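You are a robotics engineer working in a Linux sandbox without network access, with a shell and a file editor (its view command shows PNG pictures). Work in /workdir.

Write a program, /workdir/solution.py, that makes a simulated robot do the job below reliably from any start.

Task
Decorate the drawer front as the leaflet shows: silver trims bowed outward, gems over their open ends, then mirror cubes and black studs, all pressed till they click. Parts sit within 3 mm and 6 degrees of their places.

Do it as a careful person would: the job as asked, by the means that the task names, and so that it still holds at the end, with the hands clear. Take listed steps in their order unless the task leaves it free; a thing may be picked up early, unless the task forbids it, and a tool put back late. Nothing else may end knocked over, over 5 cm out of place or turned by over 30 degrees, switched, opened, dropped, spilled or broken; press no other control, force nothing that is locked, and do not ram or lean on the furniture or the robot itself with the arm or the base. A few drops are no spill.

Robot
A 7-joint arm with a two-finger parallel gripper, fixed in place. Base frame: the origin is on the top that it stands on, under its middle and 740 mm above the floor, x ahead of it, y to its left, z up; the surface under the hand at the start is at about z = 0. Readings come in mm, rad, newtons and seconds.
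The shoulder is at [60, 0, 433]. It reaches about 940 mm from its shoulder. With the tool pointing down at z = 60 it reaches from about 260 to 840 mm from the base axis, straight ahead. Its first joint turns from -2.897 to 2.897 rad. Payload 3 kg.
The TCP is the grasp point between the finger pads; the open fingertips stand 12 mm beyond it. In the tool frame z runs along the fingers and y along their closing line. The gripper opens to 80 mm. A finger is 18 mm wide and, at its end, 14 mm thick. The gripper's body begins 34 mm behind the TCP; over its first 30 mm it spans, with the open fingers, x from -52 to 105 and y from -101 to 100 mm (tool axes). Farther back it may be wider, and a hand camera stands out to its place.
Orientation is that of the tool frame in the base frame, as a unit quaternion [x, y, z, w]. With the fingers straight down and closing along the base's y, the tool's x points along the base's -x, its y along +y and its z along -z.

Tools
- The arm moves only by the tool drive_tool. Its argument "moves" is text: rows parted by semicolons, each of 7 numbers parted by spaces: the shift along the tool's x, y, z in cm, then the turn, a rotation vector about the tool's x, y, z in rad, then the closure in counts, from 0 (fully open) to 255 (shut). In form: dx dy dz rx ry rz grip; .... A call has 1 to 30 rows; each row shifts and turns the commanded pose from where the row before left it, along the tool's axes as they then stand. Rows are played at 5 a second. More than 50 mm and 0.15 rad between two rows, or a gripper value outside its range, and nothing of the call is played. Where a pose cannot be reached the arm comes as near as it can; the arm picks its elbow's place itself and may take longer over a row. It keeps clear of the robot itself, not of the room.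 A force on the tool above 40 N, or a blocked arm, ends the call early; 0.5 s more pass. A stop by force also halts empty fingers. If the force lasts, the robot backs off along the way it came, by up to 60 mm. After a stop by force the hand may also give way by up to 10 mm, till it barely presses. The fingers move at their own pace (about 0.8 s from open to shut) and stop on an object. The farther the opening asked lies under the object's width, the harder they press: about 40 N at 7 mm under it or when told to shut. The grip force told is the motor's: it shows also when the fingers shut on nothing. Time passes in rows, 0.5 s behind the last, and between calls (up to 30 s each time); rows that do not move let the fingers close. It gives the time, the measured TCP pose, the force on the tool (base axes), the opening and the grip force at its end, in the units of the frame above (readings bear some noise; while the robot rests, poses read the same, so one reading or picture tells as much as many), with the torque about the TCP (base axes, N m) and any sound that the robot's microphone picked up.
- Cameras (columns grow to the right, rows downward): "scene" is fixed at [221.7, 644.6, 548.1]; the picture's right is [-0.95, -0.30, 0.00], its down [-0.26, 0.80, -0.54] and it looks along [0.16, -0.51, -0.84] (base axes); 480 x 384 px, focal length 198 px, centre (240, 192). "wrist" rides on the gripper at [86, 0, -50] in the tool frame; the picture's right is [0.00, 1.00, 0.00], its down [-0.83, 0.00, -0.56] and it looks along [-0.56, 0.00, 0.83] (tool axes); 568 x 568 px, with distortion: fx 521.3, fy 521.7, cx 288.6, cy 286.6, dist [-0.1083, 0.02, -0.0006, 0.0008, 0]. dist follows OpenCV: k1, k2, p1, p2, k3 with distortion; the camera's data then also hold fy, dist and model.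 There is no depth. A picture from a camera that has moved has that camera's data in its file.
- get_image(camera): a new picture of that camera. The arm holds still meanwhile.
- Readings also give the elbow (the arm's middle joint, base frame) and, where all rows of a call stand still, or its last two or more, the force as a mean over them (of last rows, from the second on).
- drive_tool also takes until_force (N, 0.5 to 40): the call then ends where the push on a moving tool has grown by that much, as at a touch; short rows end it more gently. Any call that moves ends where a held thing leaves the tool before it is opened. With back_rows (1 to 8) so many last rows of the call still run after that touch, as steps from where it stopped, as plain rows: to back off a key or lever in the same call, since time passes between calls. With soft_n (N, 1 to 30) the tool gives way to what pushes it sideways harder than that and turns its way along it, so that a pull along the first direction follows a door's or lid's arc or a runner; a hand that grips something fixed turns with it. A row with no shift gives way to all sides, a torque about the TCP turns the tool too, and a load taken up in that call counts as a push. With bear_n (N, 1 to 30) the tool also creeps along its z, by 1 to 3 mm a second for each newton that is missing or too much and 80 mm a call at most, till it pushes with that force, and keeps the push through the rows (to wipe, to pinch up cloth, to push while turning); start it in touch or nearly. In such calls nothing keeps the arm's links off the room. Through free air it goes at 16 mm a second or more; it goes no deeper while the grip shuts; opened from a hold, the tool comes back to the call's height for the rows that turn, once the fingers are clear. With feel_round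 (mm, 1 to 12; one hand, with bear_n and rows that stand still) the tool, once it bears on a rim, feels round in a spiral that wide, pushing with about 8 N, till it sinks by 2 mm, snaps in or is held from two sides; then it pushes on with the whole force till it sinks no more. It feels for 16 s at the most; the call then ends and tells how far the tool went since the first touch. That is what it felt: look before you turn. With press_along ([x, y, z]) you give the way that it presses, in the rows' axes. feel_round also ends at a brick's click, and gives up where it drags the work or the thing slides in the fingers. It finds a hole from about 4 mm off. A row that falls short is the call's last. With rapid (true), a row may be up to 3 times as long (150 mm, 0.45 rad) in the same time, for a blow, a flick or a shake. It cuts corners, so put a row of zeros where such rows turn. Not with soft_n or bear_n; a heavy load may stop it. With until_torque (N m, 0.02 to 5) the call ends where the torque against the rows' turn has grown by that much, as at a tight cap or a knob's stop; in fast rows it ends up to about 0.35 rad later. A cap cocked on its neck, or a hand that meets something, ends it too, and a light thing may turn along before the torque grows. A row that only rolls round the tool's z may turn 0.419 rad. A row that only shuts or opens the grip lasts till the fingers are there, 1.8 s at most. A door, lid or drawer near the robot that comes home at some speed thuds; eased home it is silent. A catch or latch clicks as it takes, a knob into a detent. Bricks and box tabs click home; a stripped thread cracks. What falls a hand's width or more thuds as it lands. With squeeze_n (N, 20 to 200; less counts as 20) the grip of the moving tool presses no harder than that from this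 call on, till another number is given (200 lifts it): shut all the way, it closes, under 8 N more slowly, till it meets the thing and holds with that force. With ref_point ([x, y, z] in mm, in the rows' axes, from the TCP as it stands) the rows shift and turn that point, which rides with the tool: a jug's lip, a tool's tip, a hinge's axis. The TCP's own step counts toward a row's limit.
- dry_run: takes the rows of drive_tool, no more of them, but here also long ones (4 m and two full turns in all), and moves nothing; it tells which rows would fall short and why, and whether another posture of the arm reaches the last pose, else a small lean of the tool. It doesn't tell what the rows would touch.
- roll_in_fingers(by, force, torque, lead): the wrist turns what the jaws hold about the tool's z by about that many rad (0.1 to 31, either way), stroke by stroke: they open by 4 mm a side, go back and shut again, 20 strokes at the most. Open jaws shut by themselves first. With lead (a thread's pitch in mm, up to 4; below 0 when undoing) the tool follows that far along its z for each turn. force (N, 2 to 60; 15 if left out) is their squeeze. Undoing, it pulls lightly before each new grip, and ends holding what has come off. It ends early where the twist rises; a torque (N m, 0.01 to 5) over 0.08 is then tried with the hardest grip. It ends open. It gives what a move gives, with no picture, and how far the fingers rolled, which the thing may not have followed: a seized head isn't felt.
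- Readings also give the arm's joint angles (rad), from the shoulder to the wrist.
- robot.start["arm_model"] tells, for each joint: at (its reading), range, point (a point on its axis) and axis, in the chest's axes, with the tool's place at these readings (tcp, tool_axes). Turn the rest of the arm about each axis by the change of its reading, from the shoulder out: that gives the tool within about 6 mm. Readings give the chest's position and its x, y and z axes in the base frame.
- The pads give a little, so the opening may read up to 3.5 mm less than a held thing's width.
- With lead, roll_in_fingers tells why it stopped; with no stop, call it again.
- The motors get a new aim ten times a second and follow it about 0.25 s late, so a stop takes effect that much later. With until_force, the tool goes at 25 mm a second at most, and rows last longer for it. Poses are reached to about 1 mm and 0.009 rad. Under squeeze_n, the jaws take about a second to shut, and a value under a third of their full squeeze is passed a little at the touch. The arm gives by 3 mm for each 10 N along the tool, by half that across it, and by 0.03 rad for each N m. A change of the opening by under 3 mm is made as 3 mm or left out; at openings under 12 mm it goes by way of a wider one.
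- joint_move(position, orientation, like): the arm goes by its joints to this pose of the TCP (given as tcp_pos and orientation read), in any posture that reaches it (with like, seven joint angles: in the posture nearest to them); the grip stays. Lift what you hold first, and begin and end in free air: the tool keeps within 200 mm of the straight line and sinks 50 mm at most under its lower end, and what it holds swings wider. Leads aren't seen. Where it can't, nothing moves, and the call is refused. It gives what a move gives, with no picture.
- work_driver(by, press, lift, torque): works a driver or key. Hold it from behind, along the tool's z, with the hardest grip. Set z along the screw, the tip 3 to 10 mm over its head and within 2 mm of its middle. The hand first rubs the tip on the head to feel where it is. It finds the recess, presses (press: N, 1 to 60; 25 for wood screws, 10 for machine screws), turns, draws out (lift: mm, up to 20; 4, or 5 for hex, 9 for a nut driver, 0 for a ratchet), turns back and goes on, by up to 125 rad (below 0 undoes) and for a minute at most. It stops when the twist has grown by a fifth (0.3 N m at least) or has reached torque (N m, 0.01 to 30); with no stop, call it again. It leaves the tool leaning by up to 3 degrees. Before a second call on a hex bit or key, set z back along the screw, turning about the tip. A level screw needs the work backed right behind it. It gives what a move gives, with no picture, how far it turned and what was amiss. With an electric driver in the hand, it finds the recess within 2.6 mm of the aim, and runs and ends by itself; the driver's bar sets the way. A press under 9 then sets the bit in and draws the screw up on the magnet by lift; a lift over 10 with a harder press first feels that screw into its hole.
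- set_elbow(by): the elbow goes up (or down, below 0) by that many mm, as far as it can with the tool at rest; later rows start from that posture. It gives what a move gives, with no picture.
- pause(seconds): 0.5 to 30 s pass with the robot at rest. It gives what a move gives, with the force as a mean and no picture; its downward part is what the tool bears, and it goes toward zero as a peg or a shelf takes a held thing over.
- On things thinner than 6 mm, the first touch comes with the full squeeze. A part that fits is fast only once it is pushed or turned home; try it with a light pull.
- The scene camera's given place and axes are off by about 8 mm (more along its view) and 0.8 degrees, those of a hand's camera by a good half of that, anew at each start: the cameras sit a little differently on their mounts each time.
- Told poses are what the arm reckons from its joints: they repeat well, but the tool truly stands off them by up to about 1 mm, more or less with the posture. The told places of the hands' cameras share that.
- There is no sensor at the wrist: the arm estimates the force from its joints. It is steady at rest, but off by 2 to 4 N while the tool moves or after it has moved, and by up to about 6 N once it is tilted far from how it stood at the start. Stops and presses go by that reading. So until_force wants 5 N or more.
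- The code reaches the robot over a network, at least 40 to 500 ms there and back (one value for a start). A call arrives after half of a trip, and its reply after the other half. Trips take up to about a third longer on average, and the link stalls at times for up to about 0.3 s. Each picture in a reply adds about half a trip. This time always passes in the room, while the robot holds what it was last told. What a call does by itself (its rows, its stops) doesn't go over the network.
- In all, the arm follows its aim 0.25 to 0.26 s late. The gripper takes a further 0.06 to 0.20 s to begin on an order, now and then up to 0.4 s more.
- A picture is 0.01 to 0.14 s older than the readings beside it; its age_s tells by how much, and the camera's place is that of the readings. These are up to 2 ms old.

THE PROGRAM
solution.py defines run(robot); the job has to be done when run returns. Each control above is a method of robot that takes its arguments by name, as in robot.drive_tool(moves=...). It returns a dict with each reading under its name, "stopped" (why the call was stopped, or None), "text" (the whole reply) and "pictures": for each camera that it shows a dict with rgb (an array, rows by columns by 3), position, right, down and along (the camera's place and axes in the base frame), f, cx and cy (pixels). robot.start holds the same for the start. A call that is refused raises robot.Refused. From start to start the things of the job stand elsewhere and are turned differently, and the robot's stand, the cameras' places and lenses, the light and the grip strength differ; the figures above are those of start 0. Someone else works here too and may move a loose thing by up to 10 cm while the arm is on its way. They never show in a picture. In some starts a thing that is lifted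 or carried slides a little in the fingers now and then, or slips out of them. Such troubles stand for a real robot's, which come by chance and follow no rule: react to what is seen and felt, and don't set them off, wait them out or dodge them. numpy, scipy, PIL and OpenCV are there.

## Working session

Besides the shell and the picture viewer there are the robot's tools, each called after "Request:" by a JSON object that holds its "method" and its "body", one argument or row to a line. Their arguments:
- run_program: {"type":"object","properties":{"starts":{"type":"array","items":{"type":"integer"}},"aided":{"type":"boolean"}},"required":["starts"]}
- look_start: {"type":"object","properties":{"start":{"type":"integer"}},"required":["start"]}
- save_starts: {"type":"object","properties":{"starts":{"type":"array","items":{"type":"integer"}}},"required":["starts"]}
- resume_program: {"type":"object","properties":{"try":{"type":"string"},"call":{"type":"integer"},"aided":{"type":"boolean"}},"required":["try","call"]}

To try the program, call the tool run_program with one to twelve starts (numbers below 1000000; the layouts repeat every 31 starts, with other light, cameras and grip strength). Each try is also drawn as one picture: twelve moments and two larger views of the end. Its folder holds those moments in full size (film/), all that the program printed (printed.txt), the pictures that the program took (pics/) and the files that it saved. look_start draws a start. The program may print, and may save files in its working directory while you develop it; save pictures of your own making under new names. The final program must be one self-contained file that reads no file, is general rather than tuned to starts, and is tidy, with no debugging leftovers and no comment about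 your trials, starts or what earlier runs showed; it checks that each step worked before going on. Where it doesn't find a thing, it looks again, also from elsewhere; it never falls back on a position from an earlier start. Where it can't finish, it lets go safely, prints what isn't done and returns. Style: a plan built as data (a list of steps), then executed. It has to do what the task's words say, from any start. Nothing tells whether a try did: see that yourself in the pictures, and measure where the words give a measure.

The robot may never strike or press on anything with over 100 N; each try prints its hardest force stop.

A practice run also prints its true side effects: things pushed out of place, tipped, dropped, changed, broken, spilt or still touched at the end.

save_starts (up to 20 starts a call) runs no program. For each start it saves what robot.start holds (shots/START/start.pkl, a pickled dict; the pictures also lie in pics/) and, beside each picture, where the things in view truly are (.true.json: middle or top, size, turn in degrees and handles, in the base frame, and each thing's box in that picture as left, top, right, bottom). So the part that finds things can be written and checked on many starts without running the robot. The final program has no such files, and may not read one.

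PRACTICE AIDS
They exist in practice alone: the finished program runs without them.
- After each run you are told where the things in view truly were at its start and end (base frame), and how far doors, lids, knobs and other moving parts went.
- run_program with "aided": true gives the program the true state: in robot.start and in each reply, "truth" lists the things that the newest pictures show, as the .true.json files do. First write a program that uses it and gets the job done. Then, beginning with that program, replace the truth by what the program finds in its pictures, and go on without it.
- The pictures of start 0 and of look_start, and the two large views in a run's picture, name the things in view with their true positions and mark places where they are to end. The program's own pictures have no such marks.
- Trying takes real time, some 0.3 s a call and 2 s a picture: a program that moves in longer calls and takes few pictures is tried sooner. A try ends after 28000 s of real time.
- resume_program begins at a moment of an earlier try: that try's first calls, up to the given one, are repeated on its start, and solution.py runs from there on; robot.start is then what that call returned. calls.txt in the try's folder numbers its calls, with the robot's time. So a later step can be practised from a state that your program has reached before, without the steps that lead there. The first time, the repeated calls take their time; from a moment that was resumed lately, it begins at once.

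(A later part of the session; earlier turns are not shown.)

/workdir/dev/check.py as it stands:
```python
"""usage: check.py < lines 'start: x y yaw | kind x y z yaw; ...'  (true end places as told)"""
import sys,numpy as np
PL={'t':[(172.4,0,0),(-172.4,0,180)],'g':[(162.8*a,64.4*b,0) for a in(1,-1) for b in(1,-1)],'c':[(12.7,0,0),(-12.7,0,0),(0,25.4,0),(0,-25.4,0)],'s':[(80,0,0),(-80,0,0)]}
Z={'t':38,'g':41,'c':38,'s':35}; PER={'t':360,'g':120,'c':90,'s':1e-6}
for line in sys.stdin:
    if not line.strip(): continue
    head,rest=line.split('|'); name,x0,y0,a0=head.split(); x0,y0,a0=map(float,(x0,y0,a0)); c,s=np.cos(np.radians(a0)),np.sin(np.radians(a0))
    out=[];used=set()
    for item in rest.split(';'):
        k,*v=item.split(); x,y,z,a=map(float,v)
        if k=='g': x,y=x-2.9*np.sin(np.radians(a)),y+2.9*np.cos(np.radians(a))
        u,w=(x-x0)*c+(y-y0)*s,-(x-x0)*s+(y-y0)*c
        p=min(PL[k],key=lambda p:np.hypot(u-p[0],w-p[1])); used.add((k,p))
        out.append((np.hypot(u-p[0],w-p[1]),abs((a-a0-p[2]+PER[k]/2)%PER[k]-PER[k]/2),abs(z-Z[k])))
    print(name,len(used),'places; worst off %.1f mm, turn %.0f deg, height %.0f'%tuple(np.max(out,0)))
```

View /tmp/end352.png

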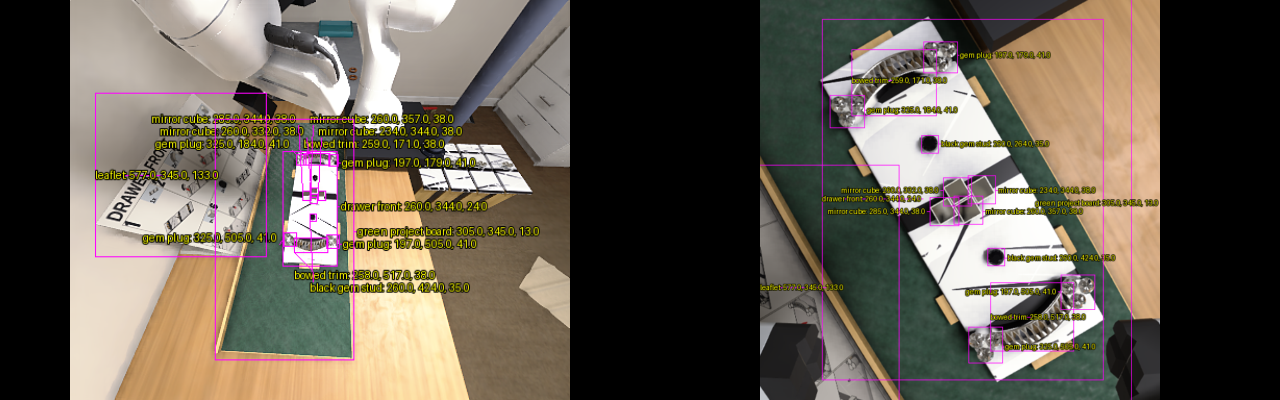

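Request:
{"method": "run_program", "body": {
  "starts": [392,393,394,395,396,397,398,399,400,401,402]
}}

```text
start 392: the program ran to its end; ended at 924 s after 519 calls; force stops 0; side effects: none; picture: runs/042_start392/film.png
truly, at the start (base frame, mm): bowed trim middle [622.0, 290.0, 22.0], turned -139.0 degrees; bowed trim middle [198.0, -135.0, 22.0], turned -131.0 degrees; gem plug middle [716.0, 223.0, 25.0], turned -112.0 degrees; gem plug middle [783.0, 288.0, 25.0], turned -137.0 degrees; gem plug middle [381.0, -245.0, 25.0], turned 30.0 degrees; gem plug middle [267.0, -254.0, 25.0], turned 31.0 degrees; mirror cube middle [681.0, 129.0, 22.0], turned -117.0 degrees; mirror cube middle [566.0, 12.0, 22.0], turned 171.0 degrees; mirror cube middle [453.0, -127.0, 22.0], turned -133.0 degrees; mirror cube middle [399.0, -180.0, 22.0], turned -128.0 degrees; black gem stud middle [711.0, 357.0, 19.0], turned -113.0 degrees; black gem stud middle [153.0, -216.0, 19.0], turned -20.0 degrees; drawer front middle [428.0, 60.0, 24.0], turned -135.0 degrees; green project board middle [460.0, 28.0, 13.0], turned -135.0 degrees
truly, at the end (base frame, mm): bowed trim middle [550.0, 183.0, 38.0], turned 45.0 degrees; bowed trim middle [305.0, -61.0, 38.0], turned -136.0 degrees; gem plug middle [587.0, 133.0, 41.0], turned -135.0 degrees; gem plug middle [498.0, 219.0, 41.0], turned -15.0 degrees; gem plug middle [356.0, -98.0, 41.0], turned -134.0 degrees; gem plug middle [267.0, -12.0, 41.0], turned -15.0 degrees; mirror cube middle [437.0, 70.0, 38.0], turned -45.0 degrees; mirror cube middle [419.0, 52.0, 38.0], turned 135.0 degrees; mirror cube middle [410.0, 79.0, 38.0], turned -135.0 degrees; mirror cube middle [446.0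, 43.0, 38.0], turned -135.0 degrees; black gem stud middle [485.0, 117.0, 35.0], turned -113.0 degrees; black gem stud middle [372.0, 4.0, 35.0], turned 9.0 degrees; drawer front middle [428.0, 61.0, 24.0], turned -135.0 degrees; green project board middle [460.0, 28.0, 13.0], turned -135.0 degrees; leaflet middle [652.0, -164.0, 133.0], turned -135.0 degrees
the left cube: the fingers did not close on the cube as expected
All parts are fitted.

start 393: the program ran to its end; ended at 751 s after 424 calls; force stops 0; side effects: none; picture: runs/042_start393/film.png
truly, at the start (base frame, mm): bowed trim middle [234.0, 645.0, 22.0], turned -94.0 degrees; bowed trim middle [236.0, 45.0, 22.0], turned -86.0 degrees; gem plug middle [437.0, 390.0, 25.0], turned 82.0 degrees; gem plug middle [394.0, -15.0, 25.0], turned -149.0 degrees; gem plug middle [408.0, -117.0, 13.0], turned 39.0 degrees; mirror cube middle [423.0, 575.0, 22.0], turned -161.0 degrees; mirror cube middle [410.0, 460.0, 22.0], turned -93.0 degrees; mirror cube middle [410.0, 230.0, 22.0], turned -88.0 degrees; mirror cube middle [410.0, 155.0, 22.0], turned -83.0 degrees; drawer front middle [260.0, 345.0, 24.0], turned -90.0 degrees; green project board middle [305.0, 345.0, 13.0], turned -90.0 degrees
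truly, at the end (base frame, mm): bowed trim middle [261.0, 518.0, 38.0], turned 89.0 degrees; bowed trim middle [259.0, 173.0, 38.0], turned -90.0 degrees; gem plug middle [193.0, 183.0, 41.0], turned -90.0 degrees; gem plug middle [322.0, 509.0, 41.0], turned -90.0 degrees; gem plug middle [326.0, 185.0, 41.0], turned 150.0 degrees; gem plug middle [193.0, 509.0, 41.0], turned -89.0 degrees; mirror cube middle [235.0, 346.0, 38.0], turned -180.0 degrees; mirror cube middle [260.0, 359.0, 38.0], turned 0.0 degrees; mirror cube middle [260.0, 333.0, 38.0], turned -90.0 degrees; mirror cube middle [286.0, 346.0, 38.0], turned -90.0 degrees; black gem stud middle [260.0, 426.0, 35.0], turned 173.0 degrees; black gem stud middle [260.0, 266.0, 35.0], turned -172.0 degrees; drawer front middle [260.0, 346.0, 24.0], turned -90.0 degrees; green project board middle [305.0, 346.0, 13.0], turned -90.0 degrees
the left trim: the fingers touched something on the way down to the trim
All parts are fitted.

start 394: the program ran to its end; ended at 808 s after 485 calls; force stops 1, the hardest at 40 N; side effects: none; picture: runs/042_start394/film.png
truly, at the start (base frame, mm): bowed trim middle [245.0, 621.0, 22.0], turned -81.0 degrees; bowed trim middle [236.0, 45.0, 22.0], turned -86.0 degrees; gem plug middle [407.0, 454.0, 25.0], turned -98.0 degrees; gem plug middle [304.0, 729.0, 25.0], turned 115.0 degrees; gem plug middle [428.0, 54.0, 25.0], turned 69.0 degrees; gem plug middle [388.0, -33.0, 25.0], turned 50.0 degrees; mirror cube middle [410.0, 535.0, 22.0], turned -98.0 degrees; mirror cube middle [399.0, 368.0, 22.0], turned 127.0 degrees; mirror cube middle [410.0, 230.0, 22.0], turned -88.0 degrees; mirror cube middle [406.0, 165.0, 22.0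], turned 18.0 degrees; black gem stud middle [237.0, 700.0, 19.0], turned -133.0 degrees; leaflet middle [577.0, 345.0, 133.0], turned -90.0 degrees; green project board middle [305.0, 345.0, 13.0], turned -90.0 degrees; drawer front middle [260.0, 345.0, 24.0], turned -90.0 degrees
truly, at the end (base frame, mm): bowed trim middle [259.0, 517.0, 38.0], turned 90.0 degrees; bowed trim middle [259.0, 172.0, 38.0], turned -91.0 degrees; gem plug middle [321.0, 508.0, 41.0], turned -90.0 degrees; gem plug middle [197.0, 505.0, 41.0], turned 30.0 degrees; gem plug middle [321.0, 182.0, 41.0], turned -92.0 degrees; gem plug middle [197.0, 179.0, 41.0], turned 30.0 degrees; mirror cube middle [234.0, 345.0, 38.0], turned -90.0 degrees; mirror cube middle [260.0, 332.0, 38.0], turned 90.0 degrees; mirror cube middle [260.0, 358.0, 38.0], turned 0.0 degrees; mirror cube middle [285.0, 345.0, 38.0], turned -90.0 degrees; black gem stud middle [260.0, 265.0, 35.0], turned 52.0 degrees; black gem stud middle [260.0, 425.0, 35.0], turned -90.0 degrees; drawer front middle [260.0, 345.0, 24.0], turned -90.0 degrees; green project board middle [305.0, 345.0, 13.0], turned -90.0 degrees; leaflet middle [577.0, 345.0, 133.0], turned -90.0 degrees
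the near left gem: the gem has slid in the fingers
the far cube: the cube has slid in the fingers
the right stud: the stud has slid in the fingers
All parts are fitted.

start 395: the program ran to its end; ended at 866 s after 563 calls; force stops 0; side effects: none; picture: runs/042_start395/film.png
truly, at the start (base frame, mm): bowed trim middle [234.0, 645.0, 22.0], turned -94.0 degrees; bowed trim middle [236.0, 45.0, 22.0], turned -86.0 degrees; gem plug middle [385.0, 666.0, 25.0], turned 178.0 degrees; gem plug middle [284.0, 774.0, 25.0], turned -162.0 degrees; gem plug middle [432.0, 86.0, 25.0], turned 3.0 degrees; gem plug middle [273.0, -41.0, 25.0], turned -180.0 degrees; mirror cube middle [398.0, 548.0, 22.0], turned -112.0 degrees; mirror cube middle [391.0, 493.0, 22.0], turned 68.0 degrees; mirror cube middle [410.0, 230.0, 22.0], turned -88.0 degrees; mirror cube middle [410.0, 155.0, 22.0], turned -83.0 degrees; black gem stud middle [226.0, 797.0, 9.0], turned 69.0 degrees; drawer front middle [260.0, 345.0, 24.0], turned -90.0 degrees; green project board middle [305.0, 345.0, 13.0], turned -90.0 degrees
truly, at the end (base frame, mm): bowed trim middle [261.0, 517.0, 38.0], turned 88.0 degrees; bowed trim middle [261.0, 171.0, 38.0], turned -90.0 degrees; gem plug middle [326.0, 510.0, 41.0], turned 150.0 degrees; gem plug middle [198.0, 510.0, 41.0], turned 149.0 degrees; gem plug middle [326.0, 178.0, 41.0], turned 30.0 degrees; gem plug middle [198.0, 184.0, 41.0], turned 150.0 degrees; mirror cube middle [235.0, 344.0, 38.0], turned -90.0 degrees; mirror cube middle [260.0, 357.0, 38.0], turned 0.0 degrees; mirror cube middle [260.0, 331.0, 38.0], turned 0.0 degrees; mirror cube middle [286.0, 344.0, 38.0], turned -90.0 degrees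; black gem stud middle [260.0, 424.0, 35.0], turned 99.0 degrees; black gem stud middle [260.0, 264.0, 35.0], turned -147.0 degrees; drawer front middle [260.0, 344.0, 24.0], turned -90.0 degrees; green project board middle [305.0, 345.0, 13.0], turned -90.0 degrees; leaflet middle [582.0, 338.0, 133.0], turned -90.0 degrees
the right trim: the fingers did not close on the trim as expected
the near left gem: the gem has slid in the fingers
the left cube: the cube has slid in the fingers
the far cube: the cube has slid in the fingers
the far cube: the cube has slid in the fingers
All parts are fitted.

start 396: the program ran to its end; ended at 828 s after 522 calls; force stops 1, the hardest at 40 N; side effects: none; picture: runs/042_start396/film.png
truly, at the start (base frame, mm): bowed trim middle [234.0, 445.0, 22.0], turned -94.0 degrees; bowed trim middle [236.0, -155.0, 22.0], turned -86.0 degrees; gem plug middle [410.0, 457.0, 25.0], turned -150.0 degrees; gem plug middle [287.0, 561.0, 25.0], turned 26.0 degrees; gem plug middle [419.0, -191.0, 25.0], turned -136.0 degrees; gem plug middle [324.0, -188.0, 25.0], turned 5.0 degrees; mirror cube middle [410.0, 335.0, 22.0], turned -98.0 degrees; mirror cube middle [399.0, 173.0, 22.0], turned -51.0 degrees; mirror cube middle [410.0, 30.0, 22.0], turned -88.0 degrees; mirror cube middle [412.0, -83.0, 22.0], turned 159.0 degrees; black gem stud middle [244.0, -221.0, 19.0], turned 75.0 degrees; leaflet middle [582.0, 30.0, 133.0], turned -89.0 degrees; green project board middle [305.0, 145.0, 13.0], turned -90.0 degrees; drawer front middle [260.0, 145.0, 24.0], turned -90.0 degrees
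truly, at the end (base frame, mm): bowed trim middle [259.0, 317.0, 38.0], turned 90.0 degrees; bowed trim middle [258.0, -28.0, 38.0], turned -91.0 degrees; gem plug middle [197.0, -15.0, 41.0], turned 150.0 degrees; gem plug middle [325.0, 306.0, 41.0], turned 30.0 degrees; gem plug middle [197.0, 311.0, 41.0], turned 151.0 degrees; gem plug middle [325.0, -20.0, 41.0], turned 30.0 degrees; mirror cube middle [285.0, 145.0, 38.0], turned -90.0 degrees; mirror cube middle [260.0, 132.0, 38.0], turned -89.0 degrees; mirror cube middle [259.0, 158.0, 38.0], turned 1.0 degrees; mirror cube middle [234.0, 145.0, 38.0], turned -90.0 degrees; black gem stud middle [259.0, 225.0, 35.0], turned -51.0 degrees; black gem stud middle [260.0, 65.0, 35.0], turned 111.0 degrees; drawer front middle [259.0, 145.0, 24.0], turned -90.0 degrees; green project board middle [305.0, 145.0, 13.0], turned -90.0 degrees; leaflet middle [582.0, 30.0, 133.0], turned -89.0 degrees
the near right gem: the part slipped out of the fingers
the near cube: the fingers did not close on the cube as expected
the near cube: the cube has slid in the fingers
All parts are fitted.

start 397: the program ran to its end; ended at 748 s after 451 calls; force stops 0; side effects: none; picture: runs/042_start397/film.png
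truly, at the start (base frame, mm): bowed trim middle [234.0, 645.0, 22.0], turned -94.0 degrees; bowed trim middle [236.0, 45.0, 22.0], turned -86.0 degrees; gem plug middle [423.0, 393.0, 25.0], turned -4.0 degrees; gem plug middle [401.0, 746.0, 25.0], turned 166.0 degrees; gem plug middle [392.0, -10.0, 25.0], turned -136.0 degrees; gem plug middle [279.0, -89.0, 25.0], turned 34.0 degrees; mirror cube middle [410.0, 535.0, 22.0], turned -98.0 degrees; mirror cube middle [410.0, 460.0, 22.0], turned -93.0 degrees; mirror cube middle [410.0, 230.0, 22.0], turned -88.0 degrees; mirror cube middle [391.0, 144.0, 22.0], turned 119.0 degrees; black gem stud middle [256.0, -27.0, 19.0], turned 164.0 degrees; drawer front middle [260.0, 345.0, 24.0], turned -90.0 degrees; green project board middle [305.0, 345.0, 13.0], turned -90.0 degrees
truly, at the end (base frame, mm): bowed trim middle [260.0, 518.0, 38.0], turned 90.0 degrees; bowed trim middle [258.0, 173.0, 38.0], turned -92.0 degrees; gem plug middle [326.0, 511.0, 41.0], turned 150.0 degrees; gem plug middle [194.0, 509.0, 41.0], turned -90.0 degrees; gem plug middle [320.0, 183.0, 41.0], turned -90.0 degrees; gem plug middle [197.0, 181.0, 41.0], turned 31.0 degrees; mirror cube middle [260.0, 359.0, 38.0], turned 180.0 degrees; mirror cube middle [285.0, 346.0, 38.0], turned -90.0 degrees; mirror cube middle [260.0, 333.0, 38.0], turned 0.0 degrees; mirror cube middle [235.0, 346.0, 38.0], turned 90.0 degrees; black gem stud middle [260.0, 426.0, 35.0], turned -113.0 degrees; black gem stud middle [260.0, 266.0, 35.0], turned -168.0 degrees; drawer front middle [260.0, 346.0, 24.0], turned -90.0 degrees; green project board middle [305.0, 345.0, 13.0], turned -90.0 degrees; leaflet middle [577.0, 345.0, 133.0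], turned -90.0 degrees
the right cube: the cube has slid in the fingers
the left stud: the part slipped out of the fingers
All parts are fitted.

start 398: the program ran to its end; ended at 661 s after 402 calls; force stops 0; side effects: none; picture: runs/042_start398/film.png
truly, at the start (base frame, mm): bowed trim middle [657.0, 325.0, 22.0], turned -139.0 degrees; bowed trim middle [233.0, -100.0, 22.0], turned -131.0 degrees; gem plug middle [733.0, 268.0, 25.0], turned 132.0 degrees; gem plug middle [861.0, 277.0, 25.0], turned 46.0 degrees; gem plug middle [341.0, -250.0, 25.0], turned -118.0 degrees; gem plug middle [236.0, -335.0, 18.0], turned 97.0 degrees; mirror cube middle [704.0, 124.0, 22.0], turned -143.0 degrees; mirror cube middle [612.0, 49.0, 22.0], turned -37.0 degrees; mirror cube middle [506.0, -67.0, 22.0], turned -122.0 degrees; mirror cube middle [412.0, -170.0, 22.0], turned -125.0 degrees; black gem stud middle [694.0, 377.0, 19.0], turned 146.0 degrees; drawer front middle [463.0, 95.0, 24.0], turned -135.0 degrees; green project board middle [495.0, 64.0, 13.0], turned -135.0 degrees; leaflet middle [697.0, -130.0, 133.0], turned -135.0 degrees
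truly, at the end (base frame, mm): bowed trim middle [585.0, 218.0, 38.0], turned 45.0 degrees; bowed trim middle [340.0, -25.0, 38.0], turned -135.0 degrees; gem plug middle [306.0, 27.0, 41.0], turned 105.0 degrees; gem plug middle [624.0, 163.0, 41.0], turned -15.0 degrees; gem plug middle [391.0, -62.0, 41.0], turned -134.0 degrees; gem plug middle [536.0, 258.0, 41.0], turned 105.0 degrees; mirror cube middle [481.0, 78.0, 38.0], turned -135.0 degrees; mirror cube middle [455.0, 87.0, 38.0], turned -45.0 degrees; mirror cube middle [473.0, 105.0, 38.0], turned -45.0 degrees; mirror cube middle [446.0, 114.0, 38.0], turned -135.0 degrees; black gem stud middle [407.0, 40.0, 35.0], turned 150.0 degrees; black gem stud middle [520.0, 153.0, 35.0], turned -105.0 degrees; drawer front middle [464.0, 96.0, 24.0], turned -135.0 degrees; green project board middle [495.0, 64.0, 13.0], turned -135.0 degrees; leaflet middle [697.0, -130.0, 133.0], turned -135.0 degrees
All parts are fitted.

start 399: the program ran to its end; ended at 713 s after 422 calls; force stops 0; side effects: none; picture: runs/042_start399/film.png
truly, at the start (base frame, mm): bowed trim middle [234.0, 595.0, 22.0], turned -94.0 degrees; bowed trim middle [236.0, -5.0, 22.0], turned -86.0 degrees; gem plug middle [376.0, 633.0, 25.0], turned -38.0 degrees; gem plug middle [369.0, 711.0, 25.0], turned 161.0 degrees; gem plug middle [416.0, -107.0, 25.0], turned -173.0 degrees; gem plug middle [297.0, -162.0, 13.0], turned -32.0 degrees; mirror cube middle [421.0, 525.0, 22.0], turned -57.0 degrees; mirror cube middle [410.0, 374.0, 22.0], turned 104.0 degrees; mirror cube middle [415.0, 206.0, 22.0], turned -134.0 degrees; mirror cube middle [410.0, 105.0, 22.0], turned -83.0 degrees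; black gem stud middle [225.0, 680.0, 19.0], turned -90.0 degrees; drawer front middle [260.0, 295.0, 24.0], turned -90.0 degrees
truly, at the end (base frame, mm): bowed trim middle [260.0, 467.0, 38.0], turned 89.0 degrees; bowed trim middle [260.0, 121.0, 38.0], turned -91.0 degrees; gem plug middle [325.0, 129.0, 41.0], turned 30.0 degrees; gem plug middle [193.0, 131.0, 41.0], turned -90.0 degrees; gem plug middle [325.0, 460.0, 41.0], turned 151.0 degrees; gem plug middle [192.0, 457.0, 41.0], turned -89.0 degrees; mirror cube middle [234.0, 294.0, 38.0], turned -90.0 degrees; mirror cube middle [259.0, 307.0, 38.0], turned -180.0 degrees; mirror cube middle [260.0, 282.0, 38.0], turned 180.0 degrees; mirror cube middle [285.0, 294.0, 38.0], turned -90.0 degrees; black gem stud middle [259.0, 374.0, 35.0], turned -84.0 degrees; black gem stud middle [260.0, 214.0, 35.0], turned -32.0 degrees; drawer front middle [260.0, 294.0, 24.0], turned -90.0 degrees; green project board middle [305.0, 295.0, 13.0], turned -90.0 degrees; leaflet middle [577.0, 295.0, 133.0], turned -90.0 degrees
All parts are fitted.

start 400: the program ran to its end; ended at 1054 s after 607 calls; force stops 0; side effects: none; picture: runs/042_start400/film.png
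truly, at the start (base frame, mm): bowed trim middle [234.0, 645.0, 22.0], turned -94.0 degrees; bowed trim middle [251.0, 55.0, 22.0], turned 132.0 degrees; gem plug middle [444.0, 668.0, 25.0], turned -2.0 degrees; gem plug middle [389.0, 43.0, 25.0], turned -164.0 degrees; gem plug middle [221.0, -86.0, 25.0], turned 124.0 degrees; mirror cube middle [427.0, 527.0, 22.0], turned -173.0 degrees; mirror cube middle [425.0, 479.0, 22.0], turned -127.0 degrees; mirror cube middle [428.0, 264.0, 22.0], turned -58.0 degrees; mirror cube middle [410.0, 155.0, 22.0], turned -83.0 degrees; black gem stud middle [270.0, -33.0, 19.0], turned -13.0 degrees; drawer front middle [260.0, 345.0, 24.0], turned -90.0 degrees; green project board middle [305.0, 345.0, 13.0], turned -90.0 degrees; leaflet middle [582.0, 349.0, 133.0], turned -91.0 degrees
truly, at the end (base frame, mm): bowed trim middle [259.0, 518.0, 38.0], turned 90.0 degrees; bowed trim middle [261.0, 171.0, 38.0], turned -90.0 degrees; gem plug middle [320.0, 508.0, 41.0], turned -90.0 degrees; gem plug middle [196.0, 505.0, 41.0], turned 30.0 degrees; gem plug middle [325.0, 184.0, 41.0], turned 150.0 degrees; gem plug middle [197.0, 184.0, 41.0], turned 150.0 degrees; mirror cube middle [234.0, 344.0, 38.0], turned -180.0 degrees; mirror cube middle [259.0, 357.0, 38.0], turned -179.0 degrees; mirror cube middle [259.0, 332.0, 38.0], turned 0.0 degrees; mirror cube middle [285.0, 345.0, 38.0], turned -90.0 degrees; black gem stud middle [259.0, 425.0, 35.0], turned -143.0 degrees; black gem stud middle [260.0, 265.0, 35.0], turned -11.0 degrees; drawer front middle [259.0, 345.0, 24.0], turned -90.0 degrees; green project board middle [304.0, 345.0, 13.0], turned -90.0 degrees; leaflet middle [582.0, 349.0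, 133.0], turned -91.0 degrees
the far left gem: the gem has slid in the fingers
the near left gem: the gem has slid in the fingers
the right cube: the cube has slid in the fingers
the left cube: the cube has slid in the fingers
All parts are fitted.

start 401: the program ran to its end; ended at 657 s after 402 calls; force stops 0; side effects: none; picture: runs/042_start401/film.png
truly, at the start (base frame, mm): bowed trim middle [234.0, 645.0, 22.0], turned -94.0 degrees; bowed trim middle [236.0, 45.0, 22.0], turned -86.0 degrees; gem plug middle [423.0, 630.0, 25.0], turned -84.0 degrees; gem plug middle [354.0, 753.0, 25.0], turned 18.0 degrees; gem plug middle [442.0, -14.0, 25.0], turned 109.0 degrees; gem plug middle [286.0, -60.0, 25.0], turned 75.0 degrees; mirror cube middle [426.0, 568.0, 22.0], turned 68.0 degrees; mirror cube middle [426.0, 410.0, 22.0], turned -155.0 degrees; mirror cube middle [418.0, 212.0, 22.0], turned 137.0 degrees; mirror cube middle [410.0, 155.0, 22.0], turned -83.0 degrees; black gem stud middle [257.0, 731.0, 19.0], turned -100.0 degrees; drawer front middle [260.0, 345.0, 24.0], turned -90.0 degrees; green project board middle [305.0, 345.0, 13.0], turned -90.0 degrees
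truly, at the end (base frame, mm): bowed trim middle [261.0, 518.0, 38.0], turned 89.0 degrees; bowed trim middle [259.0, 172.0, 38.0], turned -90.0 degrees; gem plug middle [322.0, 508.0, 41.0], turned -90.0 degrees; gem plug middle [198.0, 511.0, 41.0], turned 150.0 degrees; gem plug middle [321.0, 182.0, 41.0], turned -91.0 degrees; gem plug middle [197.0, 180.0, 41.0], turned 30.0 degrees; mirror cube middle [235.0, 345.0, 38.0], turned 90.0 degrees; mirror cube middle [260.0, 332.0, 38.0], turned -180.0 degrees; mirror cube middle [260.0, 358.0, 38.0], turned 180.0 degrees; mirror cube middle [286.0, 345.0, 38.0], turned -90.0 degrees; black gem stud middle [261.0, 425.0, 35.0], turned -98.0 degrees; black gem stud middle [260.0, 265.0, 35.0], turned 172.0 degrees; drawer front middle [260.0, 345.0, 24.0], turned -90.0 degrees; green project board middle [305.0, 345.0, 13.0], turned -90.0 degrees; leaflet middle [577.0, 345.0, 133.0], turned -90.0 degrees
the left trim: the fingers did not close on the trim as expected
All parts are fitted.

start 402: the program ran to its end; ended at 862 s after 578 calls; force stops 0; side effects: none; picture: runs/042_start402/film.png
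truly, at the start (base frame, mm): bowed trim middle [234.0, 595.0, 22.0], turned -94.0 degrees; bowed trim middle [236.0, -5.0, 22.0], turned -86.0 degrees; gem plug middle [428.0, 326.0, 25.0], turned -167.0 degrees; gem plug middle [401.0, 692.0, 25.0], turned 23.0 degrees; gem plug middle [225.0, -135.0, 25.0], turned 128.0 degrees; gem plug middle [358.0, -120.0, 25.0], turned 54.0 degrees; mirror cube middle [410.0, 485.0, 22.0], turned -98.0 degrees; mirror cube middle [416.0, 416.0, 22.0], turned -153.0 degrees; mirror cube middle [401.0, 207.0, 22.0], turned -130.0 degrees; mirror cube middle [399.0, 83.0, 22.0], turned 167.0 degrees; black gem stud middle [253.0, 746.0, 9.0], turned 128.0 degrees; black gem stud middle [211.0, -74.0, 19.0], turned -16.0 degrees; leaflet middle [577.0, 295.0, 133.0], turned -90.0 degrees; green project board middle [305.0, 295.0, 13.0], turned -90.0 degrees; drawer front middle [260.0, 295.0, 24.0], turned -90.0 degrees
truly, at the end (base frame, mm): bowed trim middle [260.0, 467.0, 38.0], turned 90.0 degrees; bowed trim middle [260.0, 122.0, 38.0], turned -90.0 degrees; gem plug middle [326.0, 129.0, 41.0], turned 30.0 degrees; gem plug middle [326.0, 460.0, 41.0], turned 150.0 degrees; gem plug middle [197.0, 134.0, 41.0], turned 150.0 degrees; gem plug middle [197.0, 455.0, 41.0], turned 30.0 degrees; mirror cube middle [235.0, 295.0, 38.0], turned -90.0 degrees; mirror cube middle [260.0, 307.0, 38.0], turned 180.0 degrees; mirror cube middle [260.0, 282.0, 38.0], turned 180.0 degrees; mirror cube middle [285.0, 295.0, 38.0], turned -180.0 degrees; black gem stud middle [260.0, 375.0, 35.0], turned 126.0 degrees; black gem stud middle [260.0, 215.0, 35.0], turned 9.0 degrees; drawer front middle [260.0, 295.0, 24.0],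 turned -90.0 degrees; green project board middle [305.0, 295.0, 13.0], turned -90.0 degrees; leaflet middle [577.0, 295.0, 133.0], turned -90.0 degrees
the right trim: the fingers touched something on the way down to the trim
the left trim: the trim has slid in the fingers
the right cube: the cube has slid in the fingers
the left cube: the cube has slid in the fingers
All parts are fitted.
```

```bash
cd /workdir && python dev/check.py <<'EOF'
392 428 61 -135|t 550 183 38 45;t 305 -61 38 -136;g 587 133 41 -135;g 498 219 41 -15;g 356 -98 41 -134;g 267 -12 41 -15;c 437 70 38 -45;c 419 52 38 135;c 410 79 38 -135;c 446 43 38 -135;s 485 117 35 0;s 372 4 35 0
393 260 346 -90|t 261 518 38 89;t 259 173 38 -90;g 193 183 41 -90;g 322 509 41 -90;g 326 185 41 150;g 193 509 41 -89;c 235 346 38 180;c 260 359 38 0;c 260 333 38 -90;c 286 346 38 -90;s 260 426 35 0;s 260 266 35 0
394 260 345 -90|t 259 517 38 90;t 259 172 38 -91;g 321 508 41 -90;g 197 505 41 30;g 321 182 41 -92;g 197 179 41 30;c 234 345 38 -90;c 260 332 38 90;c 260 358 38 0;c 285 345 38 -90;s 260 265 35 0;s 260 425 35 0
395 260 344 -90|t 261 517 38 88;t 261 171 38 -90;g 326 510 41 150;g 198 510 41 149;g 326 178 41 30;g 198 184 41 150;c 235 344 38 -90;c 260 357 38 0;c 260 331 38 0;c 286 344 38 -90;s 260 424 35 0;s 260 264 35 0
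396 259 145 -90|t 259 317 38 90;t 258 -28 38 -91;g 197 -15 41 150;g 325 306 41 30;g 197 311 41 151;g 325 -20 41 30;c 285 145 38 -90;c 260 132 38 -89;c 259 158 38 1;c 234 145 38 -90;s 259 225 35 0;s 260 65 35 0
397 260 346 -90|t 260 518 38 90;t 258 173 38 -92;g 326 511 41 150;g 194 509 41 -90;g 320 183 41 -90;g 197 181 41 31;c 260 359 38 180;c 285 346 38 -90;c 260 333 38 0;c 235 346 38 90;s 260 426 35 0;s 260 266 35 0
398 464 96 -135|t 585 218 38 45;t 340 -25 38 -135;g 306 27 41 105;g 624 163 41 -15;g 391 -62 41 -134;g 536 258 41 105;c 481 78 38 -135;c 455 87 38 -45;c 473 105 38 -45;c 446 114 38 -135;s 407 40 35 0;s 520 153 35 0
399 260 294 -90|t 260 467 38 89;t 260 121 38 -91;g 325 129 41 30;g 193 131 41 -90;g 325 460 41 151;g 192 457 41 -89;c 234 294 38 -90;c 259 307 38 180;c 260 282 38 180;c 285 294 38 -90;s 259 374 35 0;s 260 214 35 0
400 259 345 -90|t 259 518 38 90;t 261 171 38 -90;g 320 508 41 -90;g 196 505 41 30;g 325 184 41 150;g 197 184 41 150;c 234 344 38 180;c 259 357 38 -179;c 259 332 38 0;c 285 345 38 -90;s 259 425 35 0;s 260 265 35 0
401 260 345 -90|t 261 518 38 89;t 259 172 38 -90;g 322 508 41 -90;g 198 511 41 150;g 321 182 41 -91;g 197 180 41 30;c 235 345 38 90;c 260 332 38 180;c 260 358 38 180;c 286 345 38 -90;s 261 425 35 0;s 260 265 35 0
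402 260 295 -90|t 260 467 38 90;t 260 122 38 -90;g 326 129 41 30;g 326 460 41 150;g 197 134 41 150;g 197 455 41 30;c 235 295 38 -90;c 260 307 38 180;c 260 282 38 180;c 285 295 38 180;s 260 375 35 0;s 260 215 35 0
EOF
for p in "has slid" "slipped out" "did not close" "touched something"; do echo "$p: $(cat runs/04[12]_*/printed.txt | grep -c "$p") in $(grep -l "$p" runs/04[12]_*/printed.txt | wc -l) tries"; done
cat runs/04[12]_*/printed.txt | grep -v "has slid\|slipped out\|did not close\|touched something" | sort | uniq -c
cmp solution.py runs/042_start402/solution.py && cmp solution.py final_v2.py && echo same; grep -nE "open\(\"|pickle|truth|print\(" solution.py
```

```text
392 12 places; worst off 1.2 mm, turn 1 deg, height 0
393 12 places; worst off 1.2 mm, turn 1 deg, height 0
394 12 places; worst off 1.2 mm, turn 2 deg, height 0
395 12 places; worst off 1.2 mm, turn 2 deg, height 0
396 12 places; worst off 1.2 mm, turn 1 deg, height 0
397 12 places; worst off 2.1 mm, turn 2 deg, height 0
398 12 places; worst off 2.3 mm, turn 1 deg, height 0
399 12 places; worst off 1.0 mm, turn 1 deg, height 0
400 12 places; worst off 2.6 mm, turn 1 deg, height 0
401 12 places; worst off 1.2 mm, turn 1 deg, height 0
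402 12 places; worst off 0.7 mm, turn 0 deg, height 0
has slid: 27 in 12 tries
slipped out: 4 in 4 tries
did not close: 5 in 5 tries
touched something: 3 in 3 tries
     21 All parts are fitted.
same
1649:                print(f"{step.name}: {trouble}")
1679:        print("All parts are fitted.")
1681:        print(f"Stopped: {reason}. Not done: {', '.join(step.name for step in PLAN[done:])}.")
```

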